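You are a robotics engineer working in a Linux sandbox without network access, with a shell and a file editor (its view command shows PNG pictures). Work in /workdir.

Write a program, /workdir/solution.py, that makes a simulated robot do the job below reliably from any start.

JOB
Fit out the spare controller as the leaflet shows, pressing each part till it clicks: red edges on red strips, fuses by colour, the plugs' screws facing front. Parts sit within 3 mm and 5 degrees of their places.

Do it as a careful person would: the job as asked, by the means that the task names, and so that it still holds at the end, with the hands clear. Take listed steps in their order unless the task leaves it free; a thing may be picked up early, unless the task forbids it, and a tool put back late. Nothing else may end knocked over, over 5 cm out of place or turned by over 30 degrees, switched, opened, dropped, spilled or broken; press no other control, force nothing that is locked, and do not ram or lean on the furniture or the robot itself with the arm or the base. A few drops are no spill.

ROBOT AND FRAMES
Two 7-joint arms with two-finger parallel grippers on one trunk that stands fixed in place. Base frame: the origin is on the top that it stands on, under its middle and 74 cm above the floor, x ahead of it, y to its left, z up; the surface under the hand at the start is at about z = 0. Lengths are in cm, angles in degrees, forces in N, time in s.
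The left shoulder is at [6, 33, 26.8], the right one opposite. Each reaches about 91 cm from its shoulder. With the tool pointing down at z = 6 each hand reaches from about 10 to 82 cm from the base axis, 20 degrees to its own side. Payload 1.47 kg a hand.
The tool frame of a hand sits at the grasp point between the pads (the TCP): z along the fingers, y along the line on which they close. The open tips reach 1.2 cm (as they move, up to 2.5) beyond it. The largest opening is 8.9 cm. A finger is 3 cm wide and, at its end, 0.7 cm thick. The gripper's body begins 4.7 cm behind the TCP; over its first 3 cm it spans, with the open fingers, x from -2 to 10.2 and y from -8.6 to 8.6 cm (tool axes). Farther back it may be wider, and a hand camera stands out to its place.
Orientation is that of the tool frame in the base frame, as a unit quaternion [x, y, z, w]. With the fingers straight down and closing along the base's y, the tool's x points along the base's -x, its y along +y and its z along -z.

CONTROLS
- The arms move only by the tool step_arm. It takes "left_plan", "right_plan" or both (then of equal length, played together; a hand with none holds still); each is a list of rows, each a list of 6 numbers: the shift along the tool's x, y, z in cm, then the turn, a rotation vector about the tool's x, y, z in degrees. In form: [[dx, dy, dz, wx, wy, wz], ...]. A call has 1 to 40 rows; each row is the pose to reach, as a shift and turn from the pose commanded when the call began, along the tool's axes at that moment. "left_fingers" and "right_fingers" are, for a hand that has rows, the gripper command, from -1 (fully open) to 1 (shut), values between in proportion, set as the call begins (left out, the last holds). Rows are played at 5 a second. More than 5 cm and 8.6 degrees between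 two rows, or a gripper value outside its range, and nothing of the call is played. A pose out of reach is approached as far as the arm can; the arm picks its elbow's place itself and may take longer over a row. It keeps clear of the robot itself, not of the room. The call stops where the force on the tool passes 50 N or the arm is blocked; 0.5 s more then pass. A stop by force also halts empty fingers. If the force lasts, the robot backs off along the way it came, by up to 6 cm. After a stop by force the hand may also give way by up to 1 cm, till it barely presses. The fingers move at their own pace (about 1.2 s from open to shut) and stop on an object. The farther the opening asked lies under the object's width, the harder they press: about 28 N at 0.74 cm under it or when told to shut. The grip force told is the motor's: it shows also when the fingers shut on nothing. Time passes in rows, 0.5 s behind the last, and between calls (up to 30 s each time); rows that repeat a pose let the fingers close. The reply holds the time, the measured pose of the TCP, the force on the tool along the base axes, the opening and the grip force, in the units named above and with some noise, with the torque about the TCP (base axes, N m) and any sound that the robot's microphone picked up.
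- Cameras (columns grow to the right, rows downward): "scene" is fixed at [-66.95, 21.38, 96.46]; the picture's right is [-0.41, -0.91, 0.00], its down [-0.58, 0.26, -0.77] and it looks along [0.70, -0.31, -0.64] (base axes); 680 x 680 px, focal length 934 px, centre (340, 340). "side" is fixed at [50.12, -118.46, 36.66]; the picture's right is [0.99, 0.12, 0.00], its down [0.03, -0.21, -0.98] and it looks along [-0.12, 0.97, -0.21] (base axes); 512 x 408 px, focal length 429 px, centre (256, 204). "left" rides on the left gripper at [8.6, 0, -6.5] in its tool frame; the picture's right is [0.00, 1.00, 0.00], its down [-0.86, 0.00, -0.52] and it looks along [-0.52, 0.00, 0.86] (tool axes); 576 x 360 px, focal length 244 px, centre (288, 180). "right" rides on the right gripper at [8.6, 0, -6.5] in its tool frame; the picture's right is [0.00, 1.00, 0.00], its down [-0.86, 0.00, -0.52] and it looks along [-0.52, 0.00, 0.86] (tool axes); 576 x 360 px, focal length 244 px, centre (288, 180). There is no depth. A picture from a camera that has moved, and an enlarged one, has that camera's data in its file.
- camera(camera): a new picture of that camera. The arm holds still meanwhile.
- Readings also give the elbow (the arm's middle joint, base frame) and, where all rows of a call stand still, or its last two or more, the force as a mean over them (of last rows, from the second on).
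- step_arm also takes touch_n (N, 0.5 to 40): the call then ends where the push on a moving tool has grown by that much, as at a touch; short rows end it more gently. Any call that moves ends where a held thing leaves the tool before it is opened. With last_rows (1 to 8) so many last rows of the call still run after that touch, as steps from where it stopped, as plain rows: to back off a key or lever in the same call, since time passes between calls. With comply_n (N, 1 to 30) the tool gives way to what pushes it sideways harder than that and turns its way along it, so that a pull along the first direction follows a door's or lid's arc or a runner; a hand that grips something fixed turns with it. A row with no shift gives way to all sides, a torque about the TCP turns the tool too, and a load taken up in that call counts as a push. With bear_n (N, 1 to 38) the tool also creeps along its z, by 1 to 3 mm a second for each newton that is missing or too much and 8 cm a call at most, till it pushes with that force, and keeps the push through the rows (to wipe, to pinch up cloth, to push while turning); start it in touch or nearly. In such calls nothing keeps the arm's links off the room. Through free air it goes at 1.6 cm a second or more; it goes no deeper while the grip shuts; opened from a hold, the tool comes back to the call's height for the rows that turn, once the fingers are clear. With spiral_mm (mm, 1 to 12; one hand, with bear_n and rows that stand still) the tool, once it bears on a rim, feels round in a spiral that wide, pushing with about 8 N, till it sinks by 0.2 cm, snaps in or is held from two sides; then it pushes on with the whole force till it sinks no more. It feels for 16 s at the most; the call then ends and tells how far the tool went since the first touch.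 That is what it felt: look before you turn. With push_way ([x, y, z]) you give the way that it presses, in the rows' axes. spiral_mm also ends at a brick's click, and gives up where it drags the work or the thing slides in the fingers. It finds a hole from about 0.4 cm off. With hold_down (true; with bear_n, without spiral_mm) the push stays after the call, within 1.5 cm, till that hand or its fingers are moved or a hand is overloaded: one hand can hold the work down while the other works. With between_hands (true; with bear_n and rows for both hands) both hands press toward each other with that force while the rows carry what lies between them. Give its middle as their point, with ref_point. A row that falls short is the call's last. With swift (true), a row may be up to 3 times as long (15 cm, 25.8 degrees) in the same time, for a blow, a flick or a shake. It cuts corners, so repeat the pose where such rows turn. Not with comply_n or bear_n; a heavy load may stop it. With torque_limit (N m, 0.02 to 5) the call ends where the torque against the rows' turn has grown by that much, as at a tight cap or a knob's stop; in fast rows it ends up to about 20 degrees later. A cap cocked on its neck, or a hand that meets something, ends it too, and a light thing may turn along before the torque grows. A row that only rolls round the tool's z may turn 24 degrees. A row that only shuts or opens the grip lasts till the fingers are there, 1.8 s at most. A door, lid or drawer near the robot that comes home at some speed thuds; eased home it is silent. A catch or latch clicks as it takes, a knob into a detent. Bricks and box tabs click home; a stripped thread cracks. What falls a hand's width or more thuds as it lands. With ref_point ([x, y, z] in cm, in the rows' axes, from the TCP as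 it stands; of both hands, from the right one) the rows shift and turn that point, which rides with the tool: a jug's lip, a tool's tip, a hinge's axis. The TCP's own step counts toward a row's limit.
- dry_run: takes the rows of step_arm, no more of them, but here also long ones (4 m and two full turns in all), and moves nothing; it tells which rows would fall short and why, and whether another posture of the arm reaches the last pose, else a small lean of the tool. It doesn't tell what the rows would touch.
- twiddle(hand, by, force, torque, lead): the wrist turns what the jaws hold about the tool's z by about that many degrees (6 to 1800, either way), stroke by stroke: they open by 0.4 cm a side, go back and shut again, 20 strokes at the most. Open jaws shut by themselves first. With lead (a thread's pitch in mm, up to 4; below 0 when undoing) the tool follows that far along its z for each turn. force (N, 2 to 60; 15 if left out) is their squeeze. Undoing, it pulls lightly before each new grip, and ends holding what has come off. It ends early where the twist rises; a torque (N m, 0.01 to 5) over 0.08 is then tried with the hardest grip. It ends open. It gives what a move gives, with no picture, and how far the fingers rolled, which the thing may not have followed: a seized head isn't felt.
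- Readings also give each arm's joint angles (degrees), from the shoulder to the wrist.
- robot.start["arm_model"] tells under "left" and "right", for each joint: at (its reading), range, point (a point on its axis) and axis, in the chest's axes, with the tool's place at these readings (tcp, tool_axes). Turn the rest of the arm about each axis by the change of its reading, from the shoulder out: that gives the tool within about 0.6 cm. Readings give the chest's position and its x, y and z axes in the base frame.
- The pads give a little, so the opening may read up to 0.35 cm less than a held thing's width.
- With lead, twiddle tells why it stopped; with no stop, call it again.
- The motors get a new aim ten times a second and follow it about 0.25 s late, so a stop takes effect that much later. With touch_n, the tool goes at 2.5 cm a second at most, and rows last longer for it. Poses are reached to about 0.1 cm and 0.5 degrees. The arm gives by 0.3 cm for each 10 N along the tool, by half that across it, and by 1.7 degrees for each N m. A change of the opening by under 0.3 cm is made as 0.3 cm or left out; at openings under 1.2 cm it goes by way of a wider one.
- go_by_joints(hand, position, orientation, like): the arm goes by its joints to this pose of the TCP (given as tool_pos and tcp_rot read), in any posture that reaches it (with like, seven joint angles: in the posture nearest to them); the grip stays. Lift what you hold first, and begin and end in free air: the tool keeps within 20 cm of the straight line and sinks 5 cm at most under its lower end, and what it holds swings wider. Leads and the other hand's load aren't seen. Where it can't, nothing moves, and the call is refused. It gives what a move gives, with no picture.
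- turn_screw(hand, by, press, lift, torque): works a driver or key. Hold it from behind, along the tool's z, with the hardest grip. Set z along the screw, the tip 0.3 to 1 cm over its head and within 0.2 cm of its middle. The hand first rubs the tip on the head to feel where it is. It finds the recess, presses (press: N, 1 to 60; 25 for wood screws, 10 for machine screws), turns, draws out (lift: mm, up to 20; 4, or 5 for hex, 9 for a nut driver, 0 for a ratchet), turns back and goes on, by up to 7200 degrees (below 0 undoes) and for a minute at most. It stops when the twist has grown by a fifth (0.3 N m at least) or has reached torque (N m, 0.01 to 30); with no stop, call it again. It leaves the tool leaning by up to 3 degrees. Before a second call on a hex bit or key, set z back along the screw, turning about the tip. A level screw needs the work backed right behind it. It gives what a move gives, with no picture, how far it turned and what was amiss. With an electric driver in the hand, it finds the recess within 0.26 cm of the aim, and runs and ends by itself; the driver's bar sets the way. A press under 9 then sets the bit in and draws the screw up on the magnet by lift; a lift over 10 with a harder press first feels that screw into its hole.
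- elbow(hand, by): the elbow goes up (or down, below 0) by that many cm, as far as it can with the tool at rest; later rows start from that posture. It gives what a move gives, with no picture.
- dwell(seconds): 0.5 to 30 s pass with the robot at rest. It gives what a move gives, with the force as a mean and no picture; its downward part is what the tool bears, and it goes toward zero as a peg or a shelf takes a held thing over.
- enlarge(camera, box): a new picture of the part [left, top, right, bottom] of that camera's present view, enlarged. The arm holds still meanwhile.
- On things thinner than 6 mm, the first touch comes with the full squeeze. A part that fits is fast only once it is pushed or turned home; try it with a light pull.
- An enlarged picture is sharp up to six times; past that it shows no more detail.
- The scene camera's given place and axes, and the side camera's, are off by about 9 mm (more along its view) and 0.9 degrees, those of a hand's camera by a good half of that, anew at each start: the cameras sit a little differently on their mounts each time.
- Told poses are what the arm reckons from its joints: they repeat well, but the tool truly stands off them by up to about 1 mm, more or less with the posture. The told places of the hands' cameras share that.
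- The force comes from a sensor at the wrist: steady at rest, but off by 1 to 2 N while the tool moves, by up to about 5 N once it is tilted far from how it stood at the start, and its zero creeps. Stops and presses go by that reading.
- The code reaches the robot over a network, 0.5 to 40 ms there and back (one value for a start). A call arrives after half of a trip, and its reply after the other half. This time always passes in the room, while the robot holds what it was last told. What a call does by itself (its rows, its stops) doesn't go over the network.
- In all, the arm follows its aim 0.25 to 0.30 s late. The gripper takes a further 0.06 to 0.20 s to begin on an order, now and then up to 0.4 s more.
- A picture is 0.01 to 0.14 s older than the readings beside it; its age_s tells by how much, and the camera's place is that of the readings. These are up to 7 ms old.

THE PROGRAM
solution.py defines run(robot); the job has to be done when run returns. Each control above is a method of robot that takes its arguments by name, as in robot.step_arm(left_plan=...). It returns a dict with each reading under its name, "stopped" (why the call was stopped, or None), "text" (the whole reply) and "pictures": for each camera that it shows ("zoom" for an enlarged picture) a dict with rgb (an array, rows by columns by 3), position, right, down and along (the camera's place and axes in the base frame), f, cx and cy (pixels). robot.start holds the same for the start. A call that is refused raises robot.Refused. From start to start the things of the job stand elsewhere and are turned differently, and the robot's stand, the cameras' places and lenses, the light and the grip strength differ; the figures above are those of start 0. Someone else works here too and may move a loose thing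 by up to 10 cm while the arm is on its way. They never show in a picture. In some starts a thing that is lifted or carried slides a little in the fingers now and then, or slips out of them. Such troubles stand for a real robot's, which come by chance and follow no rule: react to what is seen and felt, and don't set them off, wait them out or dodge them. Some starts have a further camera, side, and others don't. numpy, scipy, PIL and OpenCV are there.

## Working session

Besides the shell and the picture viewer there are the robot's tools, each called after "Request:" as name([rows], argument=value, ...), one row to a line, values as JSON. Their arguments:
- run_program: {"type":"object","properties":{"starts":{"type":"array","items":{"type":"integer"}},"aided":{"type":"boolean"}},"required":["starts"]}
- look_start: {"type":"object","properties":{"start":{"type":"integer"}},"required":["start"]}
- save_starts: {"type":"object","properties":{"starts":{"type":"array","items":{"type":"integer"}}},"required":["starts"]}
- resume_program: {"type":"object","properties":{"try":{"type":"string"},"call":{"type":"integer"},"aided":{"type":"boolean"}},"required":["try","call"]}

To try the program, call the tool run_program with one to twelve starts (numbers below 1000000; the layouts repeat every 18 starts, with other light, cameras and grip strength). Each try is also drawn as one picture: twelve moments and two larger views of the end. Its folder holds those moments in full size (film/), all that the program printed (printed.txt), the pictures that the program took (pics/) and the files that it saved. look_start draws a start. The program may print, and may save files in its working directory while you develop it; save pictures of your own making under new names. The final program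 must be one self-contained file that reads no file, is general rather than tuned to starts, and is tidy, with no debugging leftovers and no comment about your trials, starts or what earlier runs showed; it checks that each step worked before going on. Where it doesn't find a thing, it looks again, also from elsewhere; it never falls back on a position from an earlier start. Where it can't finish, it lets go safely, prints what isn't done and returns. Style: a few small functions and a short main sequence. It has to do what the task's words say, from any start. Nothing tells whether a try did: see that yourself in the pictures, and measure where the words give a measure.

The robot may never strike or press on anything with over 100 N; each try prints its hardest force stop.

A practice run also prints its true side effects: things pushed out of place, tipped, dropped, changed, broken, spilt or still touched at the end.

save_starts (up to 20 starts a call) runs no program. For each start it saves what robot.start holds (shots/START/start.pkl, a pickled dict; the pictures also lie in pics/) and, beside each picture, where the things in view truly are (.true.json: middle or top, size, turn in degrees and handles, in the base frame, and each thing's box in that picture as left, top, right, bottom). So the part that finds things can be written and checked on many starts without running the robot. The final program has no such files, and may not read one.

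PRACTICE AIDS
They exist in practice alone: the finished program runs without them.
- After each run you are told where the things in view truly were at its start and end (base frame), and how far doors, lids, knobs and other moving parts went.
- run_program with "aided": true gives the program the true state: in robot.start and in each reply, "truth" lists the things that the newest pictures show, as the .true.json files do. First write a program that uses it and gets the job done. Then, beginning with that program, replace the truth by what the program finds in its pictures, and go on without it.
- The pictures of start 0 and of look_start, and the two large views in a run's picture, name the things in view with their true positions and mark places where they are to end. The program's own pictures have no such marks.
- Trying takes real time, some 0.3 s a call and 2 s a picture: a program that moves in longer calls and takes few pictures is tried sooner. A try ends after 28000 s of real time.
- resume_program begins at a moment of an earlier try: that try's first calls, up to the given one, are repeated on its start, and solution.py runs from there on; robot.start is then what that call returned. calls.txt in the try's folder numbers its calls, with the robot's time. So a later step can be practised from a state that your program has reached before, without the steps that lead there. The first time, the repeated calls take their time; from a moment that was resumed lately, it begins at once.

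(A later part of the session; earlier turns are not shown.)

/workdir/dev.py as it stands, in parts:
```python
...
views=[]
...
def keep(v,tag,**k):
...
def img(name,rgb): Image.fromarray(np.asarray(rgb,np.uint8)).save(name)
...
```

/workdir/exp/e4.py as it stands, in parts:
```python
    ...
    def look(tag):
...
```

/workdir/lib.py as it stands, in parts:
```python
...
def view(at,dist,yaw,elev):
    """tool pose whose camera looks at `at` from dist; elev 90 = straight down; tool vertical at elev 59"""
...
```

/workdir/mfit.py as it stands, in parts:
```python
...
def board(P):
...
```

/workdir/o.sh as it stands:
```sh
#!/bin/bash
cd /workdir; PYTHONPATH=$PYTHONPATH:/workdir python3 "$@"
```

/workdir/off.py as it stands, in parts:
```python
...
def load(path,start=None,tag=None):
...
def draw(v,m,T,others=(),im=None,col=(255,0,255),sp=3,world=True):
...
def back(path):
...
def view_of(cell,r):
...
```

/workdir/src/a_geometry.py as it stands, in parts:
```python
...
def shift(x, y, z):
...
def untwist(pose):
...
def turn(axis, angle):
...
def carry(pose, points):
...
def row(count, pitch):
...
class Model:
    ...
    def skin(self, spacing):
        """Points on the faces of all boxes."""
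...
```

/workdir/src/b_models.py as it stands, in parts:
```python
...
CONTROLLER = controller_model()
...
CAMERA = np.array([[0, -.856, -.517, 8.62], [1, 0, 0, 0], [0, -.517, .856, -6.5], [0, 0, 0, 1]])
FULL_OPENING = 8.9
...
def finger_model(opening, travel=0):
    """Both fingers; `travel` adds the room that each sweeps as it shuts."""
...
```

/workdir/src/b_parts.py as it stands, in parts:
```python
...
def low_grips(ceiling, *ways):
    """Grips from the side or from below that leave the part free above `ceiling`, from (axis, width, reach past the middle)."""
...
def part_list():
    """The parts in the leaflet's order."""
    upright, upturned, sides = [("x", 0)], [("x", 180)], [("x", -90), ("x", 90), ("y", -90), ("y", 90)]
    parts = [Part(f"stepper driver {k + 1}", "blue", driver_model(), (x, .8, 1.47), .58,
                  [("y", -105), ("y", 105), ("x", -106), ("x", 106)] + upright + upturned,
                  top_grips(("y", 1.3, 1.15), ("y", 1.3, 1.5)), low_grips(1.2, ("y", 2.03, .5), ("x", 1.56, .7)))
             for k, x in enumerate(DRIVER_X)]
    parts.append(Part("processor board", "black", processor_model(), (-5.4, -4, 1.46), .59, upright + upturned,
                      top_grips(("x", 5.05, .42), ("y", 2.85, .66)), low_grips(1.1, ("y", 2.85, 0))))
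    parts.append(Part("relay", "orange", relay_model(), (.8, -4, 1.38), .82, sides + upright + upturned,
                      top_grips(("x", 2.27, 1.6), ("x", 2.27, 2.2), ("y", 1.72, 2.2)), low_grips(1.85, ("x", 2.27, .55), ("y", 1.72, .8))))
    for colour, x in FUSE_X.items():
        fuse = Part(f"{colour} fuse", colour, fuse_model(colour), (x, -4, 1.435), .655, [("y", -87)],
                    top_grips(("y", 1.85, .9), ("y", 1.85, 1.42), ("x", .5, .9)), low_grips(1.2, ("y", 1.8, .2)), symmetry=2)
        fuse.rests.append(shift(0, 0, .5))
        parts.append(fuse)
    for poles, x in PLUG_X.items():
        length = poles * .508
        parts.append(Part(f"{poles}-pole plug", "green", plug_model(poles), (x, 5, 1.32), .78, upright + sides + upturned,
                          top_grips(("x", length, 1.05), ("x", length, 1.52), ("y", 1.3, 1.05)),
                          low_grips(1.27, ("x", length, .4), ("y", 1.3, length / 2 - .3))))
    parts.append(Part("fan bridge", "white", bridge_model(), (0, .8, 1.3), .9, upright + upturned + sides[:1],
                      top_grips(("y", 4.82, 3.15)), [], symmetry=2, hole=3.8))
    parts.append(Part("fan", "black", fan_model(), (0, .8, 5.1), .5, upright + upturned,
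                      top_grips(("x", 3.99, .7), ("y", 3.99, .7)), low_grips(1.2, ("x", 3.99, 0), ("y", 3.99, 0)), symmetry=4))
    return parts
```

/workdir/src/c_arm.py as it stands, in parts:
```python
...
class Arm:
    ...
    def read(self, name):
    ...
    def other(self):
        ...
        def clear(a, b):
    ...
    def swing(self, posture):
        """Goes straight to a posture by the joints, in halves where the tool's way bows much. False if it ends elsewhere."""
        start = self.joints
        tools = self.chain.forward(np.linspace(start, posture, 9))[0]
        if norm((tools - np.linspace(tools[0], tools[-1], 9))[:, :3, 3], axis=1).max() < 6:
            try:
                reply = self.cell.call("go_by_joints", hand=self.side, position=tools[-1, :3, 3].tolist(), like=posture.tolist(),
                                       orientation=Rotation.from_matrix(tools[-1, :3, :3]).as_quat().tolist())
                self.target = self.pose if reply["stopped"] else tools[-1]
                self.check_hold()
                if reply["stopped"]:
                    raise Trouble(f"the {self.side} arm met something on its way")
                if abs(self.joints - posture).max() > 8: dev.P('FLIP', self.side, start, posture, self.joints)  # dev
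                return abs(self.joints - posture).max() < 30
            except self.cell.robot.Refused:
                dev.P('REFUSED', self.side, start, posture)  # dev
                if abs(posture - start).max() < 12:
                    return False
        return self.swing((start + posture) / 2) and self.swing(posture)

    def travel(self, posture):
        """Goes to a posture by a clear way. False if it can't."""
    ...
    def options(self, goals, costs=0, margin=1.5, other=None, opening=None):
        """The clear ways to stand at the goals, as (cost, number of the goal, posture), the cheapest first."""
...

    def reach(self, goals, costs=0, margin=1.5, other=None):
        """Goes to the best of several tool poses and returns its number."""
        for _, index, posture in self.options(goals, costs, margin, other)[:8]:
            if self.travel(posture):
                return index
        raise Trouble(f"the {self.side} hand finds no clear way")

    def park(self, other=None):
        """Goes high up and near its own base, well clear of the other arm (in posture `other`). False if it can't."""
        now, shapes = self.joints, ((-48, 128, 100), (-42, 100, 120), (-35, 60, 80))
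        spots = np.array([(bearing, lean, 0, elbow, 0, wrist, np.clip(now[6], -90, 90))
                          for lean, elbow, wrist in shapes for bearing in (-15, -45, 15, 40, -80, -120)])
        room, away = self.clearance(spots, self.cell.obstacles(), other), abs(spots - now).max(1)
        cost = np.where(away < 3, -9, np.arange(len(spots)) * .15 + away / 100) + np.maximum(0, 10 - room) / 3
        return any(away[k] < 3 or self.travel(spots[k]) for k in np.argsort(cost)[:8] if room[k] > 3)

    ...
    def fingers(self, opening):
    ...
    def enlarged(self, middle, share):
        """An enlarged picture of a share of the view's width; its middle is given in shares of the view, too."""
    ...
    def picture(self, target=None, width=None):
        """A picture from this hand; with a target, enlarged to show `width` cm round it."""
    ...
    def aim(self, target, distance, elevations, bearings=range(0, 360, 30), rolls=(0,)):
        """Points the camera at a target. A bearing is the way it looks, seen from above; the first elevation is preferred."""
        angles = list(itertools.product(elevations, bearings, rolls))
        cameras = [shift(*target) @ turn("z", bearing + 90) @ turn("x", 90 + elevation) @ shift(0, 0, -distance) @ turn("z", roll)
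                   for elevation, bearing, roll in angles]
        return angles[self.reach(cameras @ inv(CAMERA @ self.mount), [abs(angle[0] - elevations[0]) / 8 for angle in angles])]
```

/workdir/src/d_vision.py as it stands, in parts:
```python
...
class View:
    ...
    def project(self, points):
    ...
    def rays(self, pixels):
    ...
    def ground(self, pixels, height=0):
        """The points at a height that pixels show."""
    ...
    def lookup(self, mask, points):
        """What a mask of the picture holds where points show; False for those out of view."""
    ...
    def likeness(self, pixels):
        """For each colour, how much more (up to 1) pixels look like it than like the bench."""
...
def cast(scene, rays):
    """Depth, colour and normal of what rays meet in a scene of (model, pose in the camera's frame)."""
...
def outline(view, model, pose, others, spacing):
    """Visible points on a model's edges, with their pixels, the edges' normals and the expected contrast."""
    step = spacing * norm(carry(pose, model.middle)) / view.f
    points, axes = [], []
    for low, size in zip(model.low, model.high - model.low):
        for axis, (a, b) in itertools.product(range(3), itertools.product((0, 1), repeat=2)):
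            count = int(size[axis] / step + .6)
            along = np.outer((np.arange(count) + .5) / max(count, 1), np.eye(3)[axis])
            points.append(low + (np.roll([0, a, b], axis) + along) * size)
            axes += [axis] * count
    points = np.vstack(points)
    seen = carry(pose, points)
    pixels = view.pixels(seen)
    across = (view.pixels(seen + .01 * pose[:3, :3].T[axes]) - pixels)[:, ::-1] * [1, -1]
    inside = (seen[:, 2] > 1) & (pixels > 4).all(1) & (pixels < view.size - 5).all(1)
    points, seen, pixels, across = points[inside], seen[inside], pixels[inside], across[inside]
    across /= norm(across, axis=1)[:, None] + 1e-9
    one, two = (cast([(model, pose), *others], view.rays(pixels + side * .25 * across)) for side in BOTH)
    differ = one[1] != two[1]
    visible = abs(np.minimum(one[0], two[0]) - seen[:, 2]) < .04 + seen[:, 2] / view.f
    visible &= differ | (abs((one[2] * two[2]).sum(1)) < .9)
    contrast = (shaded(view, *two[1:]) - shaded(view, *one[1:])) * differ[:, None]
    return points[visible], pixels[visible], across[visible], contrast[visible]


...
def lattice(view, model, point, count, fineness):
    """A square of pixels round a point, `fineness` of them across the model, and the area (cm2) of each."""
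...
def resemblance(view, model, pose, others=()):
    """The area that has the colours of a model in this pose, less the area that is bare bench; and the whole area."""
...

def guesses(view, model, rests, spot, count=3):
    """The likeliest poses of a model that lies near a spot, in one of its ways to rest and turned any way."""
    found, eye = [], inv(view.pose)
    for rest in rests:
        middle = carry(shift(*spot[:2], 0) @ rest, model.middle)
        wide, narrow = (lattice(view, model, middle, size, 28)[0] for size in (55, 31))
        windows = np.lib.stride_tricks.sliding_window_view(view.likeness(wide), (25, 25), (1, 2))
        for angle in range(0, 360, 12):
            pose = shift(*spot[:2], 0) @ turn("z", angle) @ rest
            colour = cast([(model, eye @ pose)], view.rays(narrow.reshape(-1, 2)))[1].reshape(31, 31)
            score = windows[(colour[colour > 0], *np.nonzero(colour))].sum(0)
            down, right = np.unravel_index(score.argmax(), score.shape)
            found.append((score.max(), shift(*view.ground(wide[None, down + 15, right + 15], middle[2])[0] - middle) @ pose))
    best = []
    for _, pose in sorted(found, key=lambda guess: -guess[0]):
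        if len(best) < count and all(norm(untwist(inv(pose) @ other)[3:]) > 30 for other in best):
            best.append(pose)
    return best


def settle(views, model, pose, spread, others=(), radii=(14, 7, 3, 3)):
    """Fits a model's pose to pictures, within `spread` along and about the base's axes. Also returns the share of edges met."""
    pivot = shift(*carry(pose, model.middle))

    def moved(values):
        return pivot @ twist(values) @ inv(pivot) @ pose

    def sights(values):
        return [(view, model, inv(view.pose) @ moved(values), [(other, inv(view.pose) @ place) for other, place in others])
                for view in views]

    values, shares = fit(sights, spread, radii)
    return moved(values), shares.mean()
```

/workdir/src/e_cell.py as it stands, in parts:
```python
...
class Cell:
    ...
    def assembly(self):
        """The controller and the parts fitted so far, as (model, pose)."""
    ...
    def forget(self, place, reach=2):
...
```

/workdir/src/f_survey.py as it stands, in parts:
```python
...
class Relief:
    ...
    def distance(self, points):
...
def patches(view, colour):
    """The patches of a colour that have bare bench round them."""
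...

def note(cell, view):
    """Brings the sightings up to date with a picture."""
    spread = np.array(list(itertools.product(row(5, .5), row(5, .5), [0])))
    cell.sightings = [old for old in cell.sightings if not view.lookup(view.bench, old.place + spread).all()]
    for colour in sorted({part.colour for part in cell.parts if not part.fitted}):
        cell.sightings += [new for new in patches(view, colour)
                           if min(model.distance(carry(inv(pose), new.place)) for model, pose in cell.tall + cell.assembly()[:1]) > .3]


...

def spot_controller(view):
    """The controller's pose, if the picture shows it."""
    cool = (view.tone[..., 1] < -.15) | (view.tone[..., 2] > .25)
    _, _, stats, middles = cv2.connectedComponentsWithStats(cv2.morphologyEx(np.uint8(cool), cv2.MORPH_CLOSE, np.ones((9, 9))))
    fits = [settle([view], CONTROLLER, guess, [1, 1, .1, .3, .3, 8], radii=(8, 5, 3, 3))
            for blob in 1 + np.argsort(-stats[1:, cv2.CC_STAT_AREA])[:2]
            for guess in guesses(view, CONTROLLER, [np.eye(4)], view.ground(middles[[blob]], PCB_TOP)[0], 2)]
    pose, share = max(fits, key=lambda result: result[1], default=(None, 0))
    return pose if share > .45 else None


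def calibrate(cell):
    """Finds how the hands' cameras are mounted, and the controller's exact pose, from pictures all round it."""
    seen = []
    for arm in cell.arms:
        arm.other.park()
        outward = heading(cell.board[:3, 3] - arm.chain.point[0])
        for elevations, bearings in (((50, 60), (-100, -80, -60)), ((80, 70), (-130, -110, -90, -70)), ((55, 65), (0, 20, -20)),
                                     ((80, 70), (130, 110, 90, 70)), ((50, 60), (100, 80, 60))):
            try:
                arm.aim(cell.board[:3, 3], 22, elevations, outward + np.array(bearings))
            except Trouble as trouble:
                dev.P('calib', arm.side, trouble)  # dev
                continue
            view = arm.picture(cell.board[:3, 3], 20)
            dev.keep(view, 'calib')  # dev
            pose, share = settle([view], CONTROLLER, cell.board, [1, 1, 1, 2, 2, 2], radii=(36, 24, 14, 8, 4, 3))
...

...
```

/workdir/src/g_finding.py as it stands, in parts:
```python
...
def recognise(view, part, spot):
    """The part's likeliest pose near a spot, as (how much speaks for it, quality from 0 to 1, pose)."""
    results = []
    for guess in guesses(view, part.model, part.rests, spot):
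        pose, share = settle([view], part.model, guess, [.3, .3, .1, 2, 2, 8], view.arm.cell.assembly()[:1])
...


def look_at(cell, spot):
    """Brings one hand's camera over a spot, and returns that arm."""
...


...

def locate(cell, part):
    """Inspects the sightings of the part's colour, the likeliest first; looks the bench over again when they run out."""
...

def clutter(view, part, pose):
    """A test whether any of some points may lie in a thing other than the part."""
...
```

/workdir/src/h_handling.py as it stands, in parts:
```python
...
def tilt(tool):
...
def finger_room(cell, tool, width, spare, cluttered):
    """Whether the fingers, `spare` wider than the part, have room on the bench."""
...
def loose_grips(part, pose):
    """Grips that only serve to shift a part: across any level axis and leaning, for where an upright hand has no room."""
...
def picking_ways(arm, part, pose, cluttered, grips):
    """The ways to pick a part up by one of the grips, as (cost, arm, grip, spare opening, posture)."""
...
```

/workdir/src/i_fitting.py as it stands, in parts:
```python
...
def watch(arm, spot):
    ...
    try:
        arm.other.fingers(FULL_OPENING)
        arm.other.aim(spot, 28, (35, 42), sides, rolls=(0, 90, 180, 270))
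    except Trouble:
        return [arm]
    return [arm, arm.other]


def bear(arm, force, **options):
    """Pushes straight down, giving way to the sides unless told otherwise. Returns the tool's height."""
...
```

```bash
cd /workdir; sed -i "s/if abs(self.joints - posture).max() > 8: dev/if abs(self.joints - posture).max() > 25: dev/" src/c_arm.py; for d in runs/034_*; do echo "## $d"; grep -e PART -e BUMP -e lookout -e look_at -e '^calib.*way' $d/dbg.txt | grep -v 'sightings [1-9][0-9]* found \[ *-\?0\.[0-3]\? \+-\?0\.[0-3]\? \+-\?0\.[0-3]\? *\]' | cut -c1-200; cat $d/printed.txt; done
```

```text
## runs/034_start0
PART red fuse [53.1, -37.1, 1.4] 0 sightings 7 found None
PART yellow fuse [52.0, -33.2, 1.4] 0 sightings 4 found None
## runs/034_start10
## runs/034_start11
PART yellow fuse [26.9, -34.9, 0.2] 87 sightings 6 found None
## runs/034_start12
PART yellow fuse [38.4, -35.2, 0.2] 87 sightings 7 found None
PART red fuse [50.4, -43.8, 1.4] 0 sightings 7 found None
PART relay [39.4, -11.9, 0.9] 90 sightings 10 found None
## runs/034_start13
PART yellow fuse [32.6, -42.8, 1.4] 0 sightings 4 found None
## runs/034_start14
PART fan bridge [55.5, -25.7, 2.2] 0 sightings 4 found None
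PART stepper driver [25.1, 3.1, 0.7] 105 sightings 9 found None
PART stepper driver [20.2, 18.8, 0.7] 105 sightings 6 found None
## runs/034_start15
PART yellow fuse [21.2, -27.2, 1.4] 0 sightings 2 found None
## runs/034_start16
PART yellow fuse [21.0, -40.5, 1.4] 0 sightings 3 found None
PART fan [38.3, -55.3, 0.8] 0 sightings 11 found None
## runs/034_start17
PART yellow fuse [21.5, -37.3, 0.2] 87 sightings 4 found None
PART stepper driver [29.7, 10.9, 0.7] 105 sightings 9 found None
## runs/034_start2
look_at the left hand finds no clear way
PART yellow fuse [56.0, -29.9, 1.4] 0 sightings 4 found None
PART relay [17.6, -0.8, 0.9] 90 sightings 8 found None
```

```bash
cd /workdir; cat mont.py; cat > rec.py <<'E'
# offline: re-run recognition on the saved inspections
from off import *
import sys
from multiprocessing import Pool
names={'stepper driver':0,'processor board':5,'relay':6,'red fuse':7,'yellow fuse':8,'small terminal plug':9,'medium terminal plug':10,'large terminal plug':11,'fan bridge':12,'fan':13}
RUNS={int(d.split('start')[1]):d.split('/')[-1] for d in glob.glob('/workdir/runs/03[34]_start*')}
def inspections(s):
    dev.views.clear()
    cell,recs=back(RUNS[s]+'/ck00')
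    out=[]
    for k,r in enumerate(recs):
        if r['tag']=='wide':
            z=recs[k+1] if k+1<len(recs) and recs[k+1]['tag']=='part' else None
            out.append((r['true'],cell.parts[names[r['true']['name']]],r,z))
    return cell,out
E
cat > /tmp/a.py <<'E'
from rec import *
bad={3:[(52,-44)],11:[(26.9,-34.9)],12:[(38.4,-35.2),(39.4,-11.9),(50.4,-43.8)],14:[(55.5,-25.7),(25.1,3.1),(20.2,18.8)],16:[(38.3,-55.3)],17:[(21.5,-37.3),(29.7,10.9)],2:[(17.6,-.8),(56,-29.9)],8:[(28.1,-18)]}
ims=[]
for s,ps in bad.items():
    cell,ins=inspections(s)
    for t,part,w,z in ins:
        if tuple(t['centre'][:2]) in ps:
            print(s,t['name'],'zoom' if z else 'no zoom')
            im=(z or w)['rgb'].copy()
            if z:
                v=view_of(cell,z);_,q,pose=recognise(v,part,z['spot']);im=draw(v,part.model,pose)
            ims.append(cv2.resize(im,(384,240),interpolation=cv2.INTER_AREA))
while len(ims)%4: ims.append(ims[0]*0)
dev.img('v/a.png',np.vstack([np.hstack(ims[i:i+4]) for i in range(0,len(ims),4)]))
E
./o.sh /tmp/a.py | cut -c1-130
```

```text
import sys
from PIL import Image, ImageDraw
def mont(files,out,cols=3,scale=1.0,label=True):
    ims=[Image.open(f).convert('RGB') if isinstance(f,str) else Image.fromarray(f) for f in files]
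    w=max(i.width for i in ims);h=max(i.height for i in ims)
    rows=(len(ims)+cols-1)//cols
    W=Image.new('RGB',(w*min(cols,len(ims)),h*rows))
    for k,i in enumerate(ims):
        W.paste(i,((k%cols)*w,(k//cols)*h))
        if label: ImageDraw.Draw(W).text(((k%cols)*w+3,(k//cols)*h+3),files[k].split('/')[-1] if isinstance(files[k],str) else str(k),fill=(255,255,0))
    if scale!=1: W=W.resize((int(W.width*scale),int(W.height*scale)),Image.LANCZOS)
    W.save(out)
if __name__=='__main__':
    mont(sys.argv[4:],sys.argv[1],int(sys.argv[2]),float(sys.argv[3]))
3 yellow fuse no zoom
11 yellow fuse no zoom
12 yellow fuse no zoom
12 red fuse zoom
  guess red fuse [ 51.8 -43.8   0.2  -6.3 -86.8  -6.8] share 0.05 alike 1.54 of 2.95
  guess red fuse [ 51.  -44.8   0.2 -48.3 -77.  -50.9] share 0.06 alike 1.54 of 2.96
  guess red fuse [ 49.3 -43.4   0.2 118.4 -11.2 124.8] share 0.07 alike 1.51 of 2.98
12 relay zoom
  guess relay [ 39.  -13.9   0.9 -88.5  19.3 -18.6] share 0.40 alike 4.72 of 6.15
  guess relay [ 39.  -13.9   0.9  24.9 114.1 114.1] share 0.40 alike 4.72 of 6.15
  guess relay [  40.6  -10.2    0.9  -23.9 -113.8  113.8] share 0.40 alike 4.75 of 6.16
14 fan bridge no zoom
14 stepper driver zoom
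  guess stepper driver 1 [ 25.8   4.    1.   49.8 -95.3  38.6] share 0.45 alike 2.38 of 3.72
  guess stepper driver 1 [ 25.8   3.9   1.1 108.7  56.2 -82.8] share 0.47 alike 1.59 of 3.72
  guess stepper driver 1 [ 25.9   4.    1.2  99.9 -37.2 -27. ] share 0.32 alike 1.21 of 2.67
14 stepper driver zoom
  guess stepper driver 1 [  21.4   19.     1.     7.5 -104.8    5. ] share 0.44 alike 2.33 of 3.74
  guess stepper driver 1 [  21.4   18.9    1.   141.4   11.9 -106.9] share 0.39 alike 1.47 of 3.81
  guess stepper driver 1 [ 21.5  19.    1.2  85.4 -72.4 -56.4] share 0.32 alike 1.21 of 2.62
16 fan zoom
  guess fan [ 38.3 -55.2  -0.1  -0.1   0.3  23.4] share 0.49 alike 3.97 of 16.88
  guess fan [  38.3  -55.2   -0.1   -0.4   -0.2 -156.6] share 0.49 alike 3.97 of 16.88
  guess fan [ 38.3 -55.2  -0.1   0.1   0.3 113.3] share 0.48 alike 3.89 of 16.88
17 yellow fuse no zoom
17 stepper driver no zoom
2 yellow fuse zoom
  guess yellow fuse [ 57.3 -30.    0.2  -6.5 -86.7  -7.1] share 0.09 alike 1.39 of 2.95
  guess yellow fuse [ 56.9 -31.    0.2 -41.4 -79.9 -43.6] share 0.12 alike 1.41 of 2.96
  guess yellow fuse [ 54.7 -29.2   0.2 110.9 -23.4 117.1] share 0.07 alike 1.43 of 2.98
2 relay zoom
  guess relay [ 19.2  -2.2   0.9 -80.5 -47.   46.7] share 0.43 alike 4.49 of 6.09
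  guess relay [ 19.2  -2.2   0.9  52.7 -90.4 -90.9] share 0.43 alike 4.49 of 6.09
  guess relay [ 15.7  -0.2   0.9 -52.1  90.2 -90.5] share 0.45 alike 4.45 of 6.07
8 fan bridge no zoom
```

View /workdir/v/a.png

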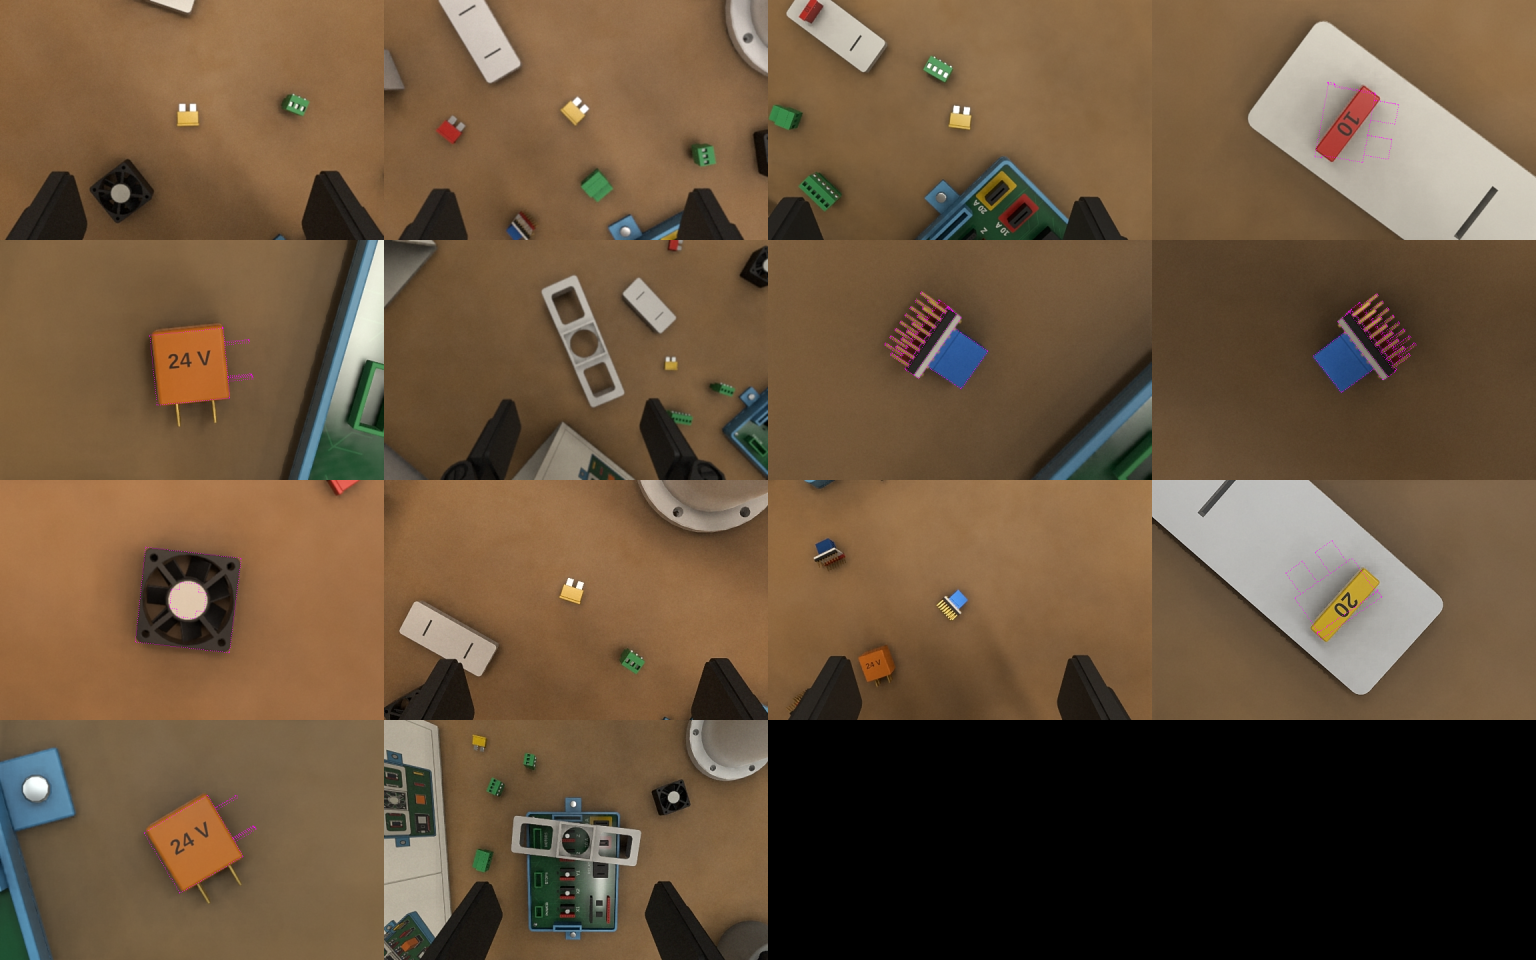

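```bash
cd /workdir; python3 - <<'E'
p='src/d_vision.py';s=open(p).read()
old=s[s.index("def guesses("):s.index("def settle(")]
new='''def guesses(view, model, rest, spot, count):
    """The likeliest poses of a model that lies near a spot in a given way, turned any way about the vertical."""
    found, eye = [], inv(view.pose)
    middle = carry(shift(*spot[:2], 0) @ rest, model.middle)
    wide, narrow = (lattice(view, model, middle, size, 28)[0] for size in (55, 31))
    windows = np.lib.stride_tricks.sliding_window_view(view.likeness(wide), (25, 25), (1, 2))
    for angle in range(0, 360, 10):
        pose = shift(*spot[:2], 0) @ turn("z", angle) @ rest
        colour = cast([(model, eye @ pose)], view.rays(narrow.reshape(-1, 2)))[1].reshape(31, 31)
        score = windows[(colour[colour > 0], *np.nonzero(colour))].sum(0)
        down, right = np.unravel_index(score.argmax(), score.shape)
        found.append((score.max(), shift(*view.ground(wide[None, down + 15, right + 15], middle[2])[0] - middle) @ pose))
    best = []
    for _, pose in sorted(found, key=lambda guess: -guess[0]):
        if len(best) < count and all(norm(untwist(inv(pose) @ other)[3:]) > 45 for other in best):
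            best.append(pose)
    return best


'''
s=s.replace(old,new)
open(p,'w').write(s)
p='src/f_survey.py';s=open(p).read()
s=s.replace("guesses(view, CONTROLLER, [np.eye(4)],","guesses(view, CONTROLLER, np.eye(4),")
open(p,'w').write(s)
p='src/g_finding.py';s=open(p).read()
s=s.replace("for guess in guesses(view, part.model, part.rests, spot):","for guess in [guess for rest in part.rests for guess in guesses(view, part.model, rest, spot, 4)]:")
open(p,'w').write(s)
p='src/b_parts.py';s=open(p).read()
s=s.replace("(.8, -4, 1.38), .82, sides + upright + upturned,","(.8, -4, 1.38), .82, sides[::2] + upright + upturned,")
s=s.replace('''low_grips(1.85, ("x", 2.27, .55), ("y", 1.72, .8))))''','''low_grips(1.85, ("x", 2.27, .55), ("y", 1.72, .8)),
                      symmetry=2))''')
open(p,'w').write(s)
E
cat > rec2.py <<'E'
from rec import *
import time
dev.P=lambda *a:None
def job(s):
    cell,ins=inspections(s);out=[]
    for t,part,w,z in ins:
        if not z: continue
        v=view_of(cell,z);t0=time.process_time();res=[]
        for rival in {o.area:o for o in reversed(cell.parts) if o.colour==part.colour}.values():
            for rest in rival.rests:
                for g in guesses(v,rival.model,rest,z['spot'],4):
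                    pose,share=settle([v],rival.model,g,[.3,.3,.1,2,2,8],cell.assembly()[:1])
                    alike,area=resemblance(v,rival.model,pose)
                    res.append((share,alike,area,cell.parts.index(rival),pose))
        out.append((s,t,cell.parts.index(part),res,time.process_time()-t0))
    return out
if __name__=='__main__':
    with Pool(2) as p: r=sum(p.map(job,range(18),1),[])
    pickle.dump(r,open('/workdir/v/rec.pkl','wb'))
E
time OMP_NUM_THREADS=1 OPENBLAS_NUM_THREADS=1 ./o.sh rec2.py
```

```text
real	6m10.129s
user	12m5.453s
sys	0m1.598s
```

```bash
cd /workdir; cat > /tmp/a.py <<'E'
from rec import *
R=pickle.load(open('/workdir/v/rec.pkl','rb'))
parts=part_list()
import collections
by=collections.defaultdict(list)
for s,t,k,res,dt in R:
    res=sorted(res,key=lambda r:-r[0]**2*r[1])
    sh,al,ar,j,pose=res[0];p=parts[j]
    def same(r):
        return parts[r[3]].area==p.area and min(norm(untwist(inv(pose@inv(p.seats[0])@S)@r[4])[3:]) for S in p.seats)<20
    riv=next((r for r in res if not same(r)),(0,0,0))
    q=sh*np.clip(al/(ar+.1)/.3,0,1)
    err=carry(pose,p.model.middle)-t['centre'];tl=np.degrees(np.arccos(pose[2,2]))
    ratio=riv[0]**2*riv[1]/(sh**2*al)
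    by[t['name']].append((q,sh,al/ar,ratio,dt))
    if q<.55 or abs(err).max()>.3 or abs(tl-t['tilt'])>5 or p.area!=parts[k].area or ratio>.7:
        print(s,t['name'],t['centre'],'q %.2f share %.2f alike %.2f ratio %.2f'%(q,sh,al/ar,ratio),err.round(1),'tilt %.0f/%d'%(tl,t['tilt']),p.name)
for n,v in by.items():
    v=np.array(v);print(n,len(v),'min',v.min(0).round(2),'med',np.median(v,0).round(2),'max',v.max(0).round(2))
E
./o.sh /tmp/a.py
```

```text
0 fan [41.0, -37.4, 0.8] q 0.85 share 0.85 alike 0.44 ratio 0.49 [-0.1  0.  -0.1] tilt 180/0 fan
1 fan [22.1, -48.5, 0.8] q 0.85 share 0.85 alike 0.46 ratio 0.56 [ 0. -0. -0.] tilt 180/0 fan
1 stepper driver [36.6, 12.2, 0.7] q 0.53 share 0.53 alike 0.54 ratio 0.28 [ 0.  -0.1  0.1] tilt 105/105 stepper driver 1
2 fan [29.0, -42.8, 0.8] q 0.85 share 0.85 alike 0.43 ratio 0.55 [ 0.  -0.1 -0. ] tilt 180/0 fan
3 fan [57.7, -37.3, 0.8] q 0.84 share 0.84 alike 0.39 ratio 0.41 [-0.  -0.1 -0.1] tilt 180/0 fan
3 stepper driver [50.9, -29.9, 0.7] q 0.54 share 0.54 alike 0.64 ratio 0.35 [-0.  -0.2  0. ] tilt 104/105 stepper driver 1
3 stepper driver [29.5, -12.6, 0.7] q 0.50 share 0.50 alike 0.55 ratio 0.32 [ 0.  -0.2  0. ] tilt 105/105 stepper driver 1
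4 fan [66.2, -28.0, 0.8] q 0.84 share 0.84 alike 0.41 ratio 0.40 [-0.2  0.  -0.1] tilt 180/0 fan
4 stepper driver [34.7, -4.1, 0.7] q 0.51 share 0.51 alike 0.53 ratio 0.37 [-0.1 -0.   0.1] tilt 104/105 stepper driver 1
5 fan [36.7, -51.2, 0.8] q 0.84 share 0.84 alike 0.38 ratio 0.41 [-0.1 -0.  -0.1] tilt 180/0 fan
5 stepper driver [30.3, 8.8, 0.7] q 0.53 share 0.53 alike 0.63 ratio 0.59 [-0.1 -0.   0.1] tilt 105/105 stepper driver 1
6 fan [63.0, -38.7, 0.8] q 0.85 share 0.85 alike 0.45 ratio 0.53 [ 0.  -0.1 -0.1] tilt 180/0 fan
7 fan [30.8, -47.0, 0.8] q 0.85 share 0.85 alike 0.37 ratio 0.48 [-0.  -0.  -0.1] tilt 180/0 fan
7 stepper driver [21.7, 25.0, 0.7] q 0.53 share 0.53 alike 0.60 ratio 0.51 [ 0. -0.  0.] tilt 105/105 stepper driver 1
8 fan [14.3, -24.1, 0.8] q 0.81 share 0.81 alike 0.34 ratio 0.54 [-0.2  0.  -0.1] tilt 180/0 fan
9 fan [14.7, -41.2, 0.8] q 0.85 share 0.85 alike 0.35 ratio 0.55 [ 0.1  0.1 -0.1] tilt 180/0 fan
10 fan [14.9, -39.2, 0.8] q 0.85 share 0.85 alike 0.45 ratio 0.55 [ 0.  0. -0.] tilt 180/0 fan
11 fan [12.9, -22.8, 0.8] q 0.57 share 0.75 alike 0.23 ratio 0.69 [-0.  -0.  -0.1] tilt 180/0 fan
11 stepper driver [40.5, -7.9, 0.7] q 0.54 share 0.54 alike 0.67 ratio 0.41 [-0.   0.   0.1] tilt 104/105 stepper driver 1
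12 fan [59.9, -41.7, 0.8] q 0.85 share 0.85 alike 0.44 ratio 0.46 [ 0.1 -0.1 -0. ] tilt 180/0 fan
13 fan [38.2, -56.8, 0.8] q 0.85 share 0.85 alike 0.34 ratio 0.54 [-0.  -0.1 -0.1] tilt 180/0 fan
13 stepper driver [36.6, 15.9, 0.7] q 0.53 share 0.53 alike 0.68 ratio 0.45 [ 0.1 -0.1  0. ] tilt 104/105 stepper driver 1
14 fan [29.8, -36.4, 0.8] q 0.84 share 0.84 alike 0.39 ratio 0.36 [ 0.  -0.  -0.1] tilt 179/0 fan
14 stepper driver [20.2, 18.8, 0.7] q 0.43 share 0.43 alike 0.62 ratio 0.54 [0.1 0.  0. ] tilt 105/105 stepper driver 1
15 fan [15.2, -26.0, 0.8] q 0.80 share 0.80 alike 0.32 ratio 0.57 [ 0.1 -0.  -0.1] tilt 180/0 fan
16 fan [38.3, -55.3, 0.8] q 0.51 share 0.84 alike 0.18 ratio 0.42 [ 0.   0.1 -0.1] tilt 180/0 fan
17 fan [38.1, -43.9, 0.8] q 0.83 share 0.85 alike 0.30 ratio 0.55 [-0.1  0.1 -0.1] tilt 180/0 fan
stepper driver 89 min [0.43 0.43 0.42 0.13 2.88] med [0.71 0.71 0.64 0.4  3.37] max [0.94 0.94 0.71 0.59 3.81]
fan 18 min [0.51 0.75 0.18 0.36 1.52] med [0.84 0.85 0.39 0.53 1.89] max [0.85 0.85 0.46 0.69 2.08]
red fuse 18 min [0.79 0.79 0.66 0.02 0.29] med [0.91 0.91 0.78 0.1  0.36] max [0.96 0.96 0.83 0.17 0.44]
small terminal plug 18 min [0.71 0.71 0.31 0.3  5.43] med [0.82 0.82 0.66 0.38 6.12] max [0.9  0.9  0.81 0.6  6.86]
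yellow fuse 13 min [0.65 0.65 0.64 0.01 0.32] med [0.83 0.83 0.75 0.04 0.36] max [0.89 0.89 0.84 0.14 0.4 ]
large terminal plug 18 min [0.75 0.75 0.65 0.3  4.77] med [0.83 0.83 0.7  0.47 5.56] max [0.95 0.95 0.83 0.57 5.92]
fan bridge 16 min [0.75 0.75 0.66 0.03 1.04] med [0.8  0.8  0.78 0.06 1.21] max [0.85 0.85 0.83 0.15 1.33]
medium terminal plug 18 min [0.67 0.67 0.61 0.32 5.08] med [0.84 0.84 0.7  0.47 5.87] max [0.94 0.94 0.81 0.65 6.26]
processor board 18 min [0.85 0.85 0.67 0.24 1.6 ] med [0.93 0.93 0.73 0.39 1.79] max [0.96 0.96 0.79 0.53 1.99]
relay 18 min [0.75 0.75 0.71 0.39 0.66] med [0.85 0.85 0.8  0.52 0.79] max [0.88 0.88 0.85 0.63 0.88]
```

```bash
cd /workdir; python3 - <<'E'
p='src/d_vision.py';s=open(p).read()
s=s.replace("""            count = int(size[axis] / step + .6)
""","""            count = int(size[axis] / step + .6) * (size.min() > .02)      # a label adds colour only
""")
open(p,'w').write(s)
p='src/g_finding.py';s=open(p).read()
old=s[s.index("def look_at("):s.index("def locate(")]
new='''def look_at(cell, spot, elevations):
    """Brings one hand's camera over a spot, and returns that arm."""
    for arm in sorted(cell.arms, key=lambda arm: abs(norm(spot - arm.base) - 40)):
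        arm.other.park()
        arm.fingers(FULL_OPENING)
        if arm.aim(spot, 24, elevations):
            return arm
    return None


def inspect(cell, part, spot):
    """The part's pose and a test for clutter round it, if it lies at the spot; otherwise None. Glare calls for a second look."""
    cell.forget(spot)
    rivals = {other.area: other for other in reversed(cell.parts) if other.colour == part.colour and not other.fitted}
    overviews = []
    for elevations in ((85, 75, 62, 50), (58, 66, 50)):
        arm = look_at(cell, spot, elevations)
        if arm is None:
            break
        overviews.append(arm.picture(spot, 20 + part.model.size[0]))
        dev.keep(overviews[-1], 'wide', part=part.name, spot=spot)  # dev
        note(cell, overviews[-1])
        near = [patch for patch in patches(overviews[-1], part.colour) if norm(patch.place - spot) < 2.5]
        spot = max(near, key=lambda patch: patch.area).place if near else spot
        if not near and vacant(overviews[-1], spot):
            break
        view = arm.picture(spot, 1.5 + 1.5 * norm(part.model.size))
        dev.keep(view, 'part', part=part.name, spot=spot)  # dev
        (_, quality, pose), best = max(((recognise(view, rival, spot), rival) for rival in rivals.values()), key=lambda pair: pair[0][0])
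        dev.P('inspect', arm.side, spot.round(1), best.name, 'quality %.2f' % quality, 't=%.0f' % cell.state['time'])  # dev
        if quality > (.5 if len(overviews) == 1 else .38):
            return (pose, clutter(overviews[0], part, pose)) if best.area == part.area else None
    return None


'''
s=s.replace(old,new)
open(p,'w').write(s)

p='src/f_survey.py';s=open(p).read()
old=s[s.index("def note("):s.index("def spot_controller(")]
new='''def vacant(view, place):
    """Whether a picture shows nothing but bench at a place."""
    return view.lookup(view.bench, place + np.array(list(itertools.product(row(5, .5), row(5, .5), [0])))).all()


def note(cell, view):
    """Brings the sightings up to date with a picture. The white bridge may stand astride the controller."""
    cell.sightings = [old for old in cell.sightings if not vacant(view, old.place)]
    for colour in sorted({part.colour for part in cell.parts if not part.fitted}):
        known = cell.tall + cell.assembly()[:colour != "white"]
        cell.sightings += [new for new in patches(view, colour) if min(model.distance(carry(inv(pose), new.place)) for model, pose in known) > .3]


def look_out(cell, side, x, y):
    """Pictures from high above a spot: the whole view, and its quarters enlarged. No pictures if the hand can't get there."""
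    arm = cell.arms[side == "right"]
    if cell.board is not None:
        arm.other.park()
    if not arm.aim((x, y, 0), 50, (90, 80, 70)):
        dev.P('lookout', side, x, y, 'no way')  # dev
        return []
    views = [arm.picture()] + [arm.enlarged(middle, .55) for middle in itertools.product((0, 1), repeat=2)]
    [dev.keep(view, 'survey') for view in views]  # dev
    cell.views += views
    return views


'''
s=s.replace(old,new)
old=s[s.index("            try:\n                arm.aim(cell.board"):s.index("            view = arm.picture(cell.board")]
s=s.replace(old,'''            if not arm.aim(cell.board[:3, 3], 22, elevations, outward + np.array(bearings)):
                continue
''')
open(p,'w').write(s)

p='src/c_arm.py';s=open(p).read()
old=s[s.index("    def reach(self"):s.index("    def park(self")]
s=s.replace(old,'')
s=s.replace('''the first elevation is preferred."""''','''the first elevation is preferred.

        False if the hand can't get there.
        """''')
s=s.replace('''        return angles[self.reach(cameras @ inv(CAMERA @ self.mount), [abs(angle[0] - elevations[0]) / 8 for angle in angles])]''','''        ways = self.options(cameras @ inv(CAMERA @ self.mount), [abs(angle[0] - elevations[0]) / 8 for angle in angles])
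        return any(self.travel(posture) for _, _, posture in ways[:8])''')
open(p,'w').write(s)

p='src/i_fitting.py';s=open(p).read()
old=s[s.index("    try:\n        arm.other.fingers(FULL"):s.index("def bear(")]
s=s.replace(old,'''    arm.other.fingers(FULL_OPENING)
    return [arm, arm.other] if arm.other.aim(spot, 28, (35, 42), sides, rolls=(0, 90, 180, 270)) else [arm]


''')
open(p,'w').write(s)
E
grep -n "reach(" src/*.py
cat > plan.py <<'E'
# offline: picking plans for every part of every layout
from rec import *
import time
dev.P=lambda *a:None
R=pickle.load(open('/workdir/v/rec.pkl','rb'))
def job(s):
    cell,ins=inspections(s);out=[];nd=0
    for t,part,w,z in ins:
        wide=view_of(cell,w)
        res=next((r[3] for r in R if r[0]==s and r[1]['centre']==t['centre']),None)
        if res is None: continue
        pose=max((r for r in res if r[4][2,2]>-.9),key=lambda r:r[0]**2*r[1])[4]
        if part is cell.parts[0]: part=cell.parts[nd];nd+=1
        for p in cell.parts: p.fitted=cell.parts.index(p)<cell.parts.index(part)
        cl=clutter(wide,part,pose);t0=time.process_time()
        ways=[x for a in cell.arms for x in picking_ways(a,part,pose,cl,part.top+part.low)]
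        kind='direct'
        if not ways:
            ways=[x for a in cell.arms for x in picking_ways(a,part,pose,cl,loose_grips(part,pose))];kind='loose' if ways else 'NONE'
        b=min(ways,key=lambda w:w[0]) if ways else None
        if kind!='direct' or b[0]>6 or b[3]<1: out.append('%d %s %s tilt %d %s n=%d %s cpu %.0f'%(s,part.name,t['centre'],t['tilt'],kind,len(ways),b and '%.1f %s spare %.1f'%(b[0],b[1].side,b[3]),time.process_time()-t0))
    return out
if __name__=='__main__':
    with Pool(2) as p:
        for r in p.imap(job,[int(a) for a in sys.argv[1:]] or range(18)): print('\n'.join(r),flush=True)
E
sed -i 's/^cd .workdir; /cd \/workdir; export OMP_NUM_THREADS=1 OPENBLAS_NUM_THREADS=1; /' o.sh; time ./o.sh plan.py
```

```text
0 3-pole plug [44.6, -29.8, 0.7] tilt 90 direct n=2 3.0 right spare 0.7 cpu 1
0 relay [10.3, 2.7, 0.9] tilt 90 loose n=27 2.1 right spare 1.4 cpu 11
1 4-pole plug [27.9, -26.4, 0.7] tilt 90 loose n=3 4.8 left spare 0.7 cpu 15
2 red fuse [52.3, -44.4, 0.2] tilt 87 loose n=66 0.4 right spare 1.4 cpu 11
2 stepper driver 3 [28.8, -2.8, 0.7] tilt 105 loose n=67 0.5 left spare 1.4 cpu 8

4 stepper driver 1 [6.7, -20.4, 0.7] tilt 105 loose n=50 1.6 left spare 1.4 cpu 5
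4 yellow fuse [47.2, -26.3, 0.2] tilt 87 loose n=25 0.4 right spare 1.4 cpu 14
4 3-pole plug [45.1, -24.8, 1.1] tilt 0 loose n=10 2.5 right spare 1.4 cpu 14

6 stepper driver 2 [18.6, -13.4, 0.7] tilt 105 NONE n=0 None cpu 6
6 yellow fuse [47.2, -30.1, 0.2] tilt 87 loose n=55 0.8 right spare 1.4 cpu 14
6 fan bridge [67.6, -16.9, 2.2] tilt 0 loose n=8 2.3 right spare 1.4 cpu 5
6 processor board [6.0, 6.4, 0.7] tilt 0 loose n=13 1.8 right spare 1.4 cpu 10
7 red fuse [19.8, -39.8, 0.2] tilt 87 direct n=1 6.5 right spare 1.4 cpu 1
7 stepper driver 2 [26.7, -2.5, 0.7] tilt 105 NONE n=0 None cpu 6
7 stepper driver 3 [8.5, 8.9, 0.7] tilt 105 loose n=47 0.8 right spare 1.4 cpu 7
7 stepper driver 5 [8.3, 21.6, 0.7] tilt 105 loose n=42 1.8 right spare 1.4 cpu 10
8 fan [14.3, -24.1, 0.8] tilt 0 loose n=38 1.0 left spare 1.4 cpu 16
9 fan [14.7, -41.2, 0.8] tilt 0 loose n=26 2.6 right spare 1.4 cpu 13
9 stepper driver 1 [19.8, -8.4, 0.7] tilt 105 NONE n=0 None cpu 4
10 fan [14.9, -39.2, 0.8] tilt 0 loose n=27 2.3 left spare 1.4 cpu 13
10 red fuse [37.6, -38.9, 0.2] tilt 87 loose n=40 0.8 right spare 1.4 cpu 14
10 4-pole plug [30.7, -28.0, 0.7] tilt 90 direct n=4 3.6 right spare 0.7 cpu 1
10 stepper driver 3 [9.7, -0.4, 0.7] tilt 105 loose n=25 3.5 right spare 1.4 cpu 8
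11 fan [12.9, -22.8, 0.8] tilt 0 loose n=48 1.1 left spare 1.4 cpu 15
12 4-pole plug [40.3, -39.2, 1.1] tilt 0 direct n=6 2.5 right spare 0.7 cpu 1
13 relay [26.2, -1.9, 0.9] tilt 90 NONE n=0 None cpu 13
14 stepper driver 1 [9.5, -3.5, 0.7] tilt 105 loose n=18 1.9 left spare 1.4 cpu 5
14 stepper driver 2 [45.0, -11.5, 0.7] tilt 105 direct n=4 3.3 right spare 0.7 cpu 1
15 fan [15.2, -26.0, 0.8] tilt 0 loose n=35 1.0 left spare 1.4 cpu 15
15 red fuse [20.8, -23.6, 0.2] tilt 87 loose n=6 3.0 left spare 1.4 cpu 13
15 stepper driver 2 [27.4, 6.8, 0.7] tilt 105 NONE n=0 None cpu 6
15 stepper driver 5 [6.3, 8.2, 0.7] tilt 105 loose n=15 3.9 right spare 1.4 cpu 8

17 stepper driver 1 [20.4, -10.4, 0.7] tilt 105 NONE n=0 None cpu 4
17 processor board [13.2, -1.9, 0.7] tilt 0 loose n=42 1.4 right spare 1.4 cpu 9
real	4m7.480s
user	7m46.886s
sys	0m2.279s
```

```bash
cd /workdir; cat > why.py <<'E'
from rec import *
R=pickle.load(open('/workdir/v/rec.pkl','rb'))
dev.P=lambda *a:None
def case(s,xy):
    cell,ins=inspections(s)
    t,part,w,z=next(i for i in ins if tuple(i[0]['centre'][:2])==xy)
    res=next(r[3] for r in R if r[0]==s and r[1]['centre']==t['centre'])
    pose=max((r for r in res if r[4][2,2]>-.9),key=lambda r:r[0]**2*r[1])[4]
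    for p in cell.parts: p.fitted=cell.parts.index(p)<cell.parts.index(part)
    return cell,part,pose,view_of(cell,w)
if __name__=='__main__':
  ims=[]
  for s,xy in eval(sys.argv[1]):
    cell,part,pose,wide=case(s,xy)
    cl=clutter(wide,part,pose);things=cl.__closure__[0].cell_contents
    im=wide.rgb.copy();e=things&~ndimage.binary_erosion(things);im[e]=(255,0,255)
    why=[]
    for g in part.top+part.low:
        tool=pose@g.tool
        if tilt(tool)<33:
            pts=carry(tool,finger_model(round(g.width+.7,2),.15).skin(.35));pts=pts[pts[:,2]<2.6]
            for q in wide.project(pts):
                if 0<=q[0]<575 and 0<=q[1]<359: im[int(q[1]),int(q[0])]=(0,255,255)
            why.append('%.0f:%d%d'%(tilt(tool),finger_room(cell,tool,g.width,.7,lambda p:False),finger_room(cell,tool,g.width,.7,cl)))
    print(s,part.name,xy,why)
    ims.append(cv2.resize(im[90:270,168:408],(384,288)))
  while len(ims)%4: ims.append(ims[0]*0)
  dev.img('v/a.png',np.vstack([np.hstack(ims[i:i+4]) for i in range(0,len(ims),4)]))
E
./o.sh why.py "[(6,(18.6,-13.4)),(7,(26.7,-2.5)),(9,(19.8,-8.4)),(13,(26.2,-1.9)),(15,(27.4,6.8)),(17,(20.4,-10.4)),(1,(27.9,-26.4)),(2,(52.3,-44.4)),(2,(28.8,-2.8)),(4,(47.2,-26.3)),(4,(45.1,-24.8)),(6,(47.2,-30.1)),(10,(37.6,-38.9)),(15,(20.8,-23.6)),(6,(67.6,-16.9)),(17,(13.2,-1.9))]"
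```

```text
6 stepper driver 1 (18.6, -13.4) ['15:00', '3:00', '15:00', '3:00']
7 stepper driver 1 (26.7, -2.5) ['15:00', '0:00', '15:00', '0:00']
9 stepper driver 1 (19.8, -8.4) ['15:00', '0:00', '15:00', '0:00']
13 relay (26.2, -1.9) ['1:00', '15:00', '1:00', '15:00']
15 stepper driver 1 (27.4, 6.8) ['15:00', '1:00', '15:00', '1:00']
17 stepper driver 1 (20.4, -10.4) ['14:00', '1:00', '14:00', '1:00']
1 4-pole plug (27.9, -26.4) ['1:00', '14:00', '1:00', '14:00']
2 red fuse (52.3, -44.4) ['3:00', '18:00', '3:00', '18:00']
2 stepper driver 1 (28.8, -2.8) ['15:00', '0:00', '15:00', '0:00']
4 yellow fuse (47.2, -26.3) ['1:10', '16:00', '1:10', '16:00']
4 3-pole plug (45.1, -24.8) ['1:10', '1:10', '1:10', '1:10', '1:10', '1:10']
6 yellow fuse (47.2, -30.1) ['2:10', '17:00', '2:10', '17:00']
10 red fuse (37.6, -38.9) ['3:10', '18:00', '3:10', '18:00']
15 red fuse (20.8, -23.6) ['3:10', '18:00', '3:10', '18:00']
6 fan bridge (67.6, -16.9) ['0:11', '0:11']
17 processor board (13.2, -1.9) ['0:11', '0:11', '0:11', '0:11']
```

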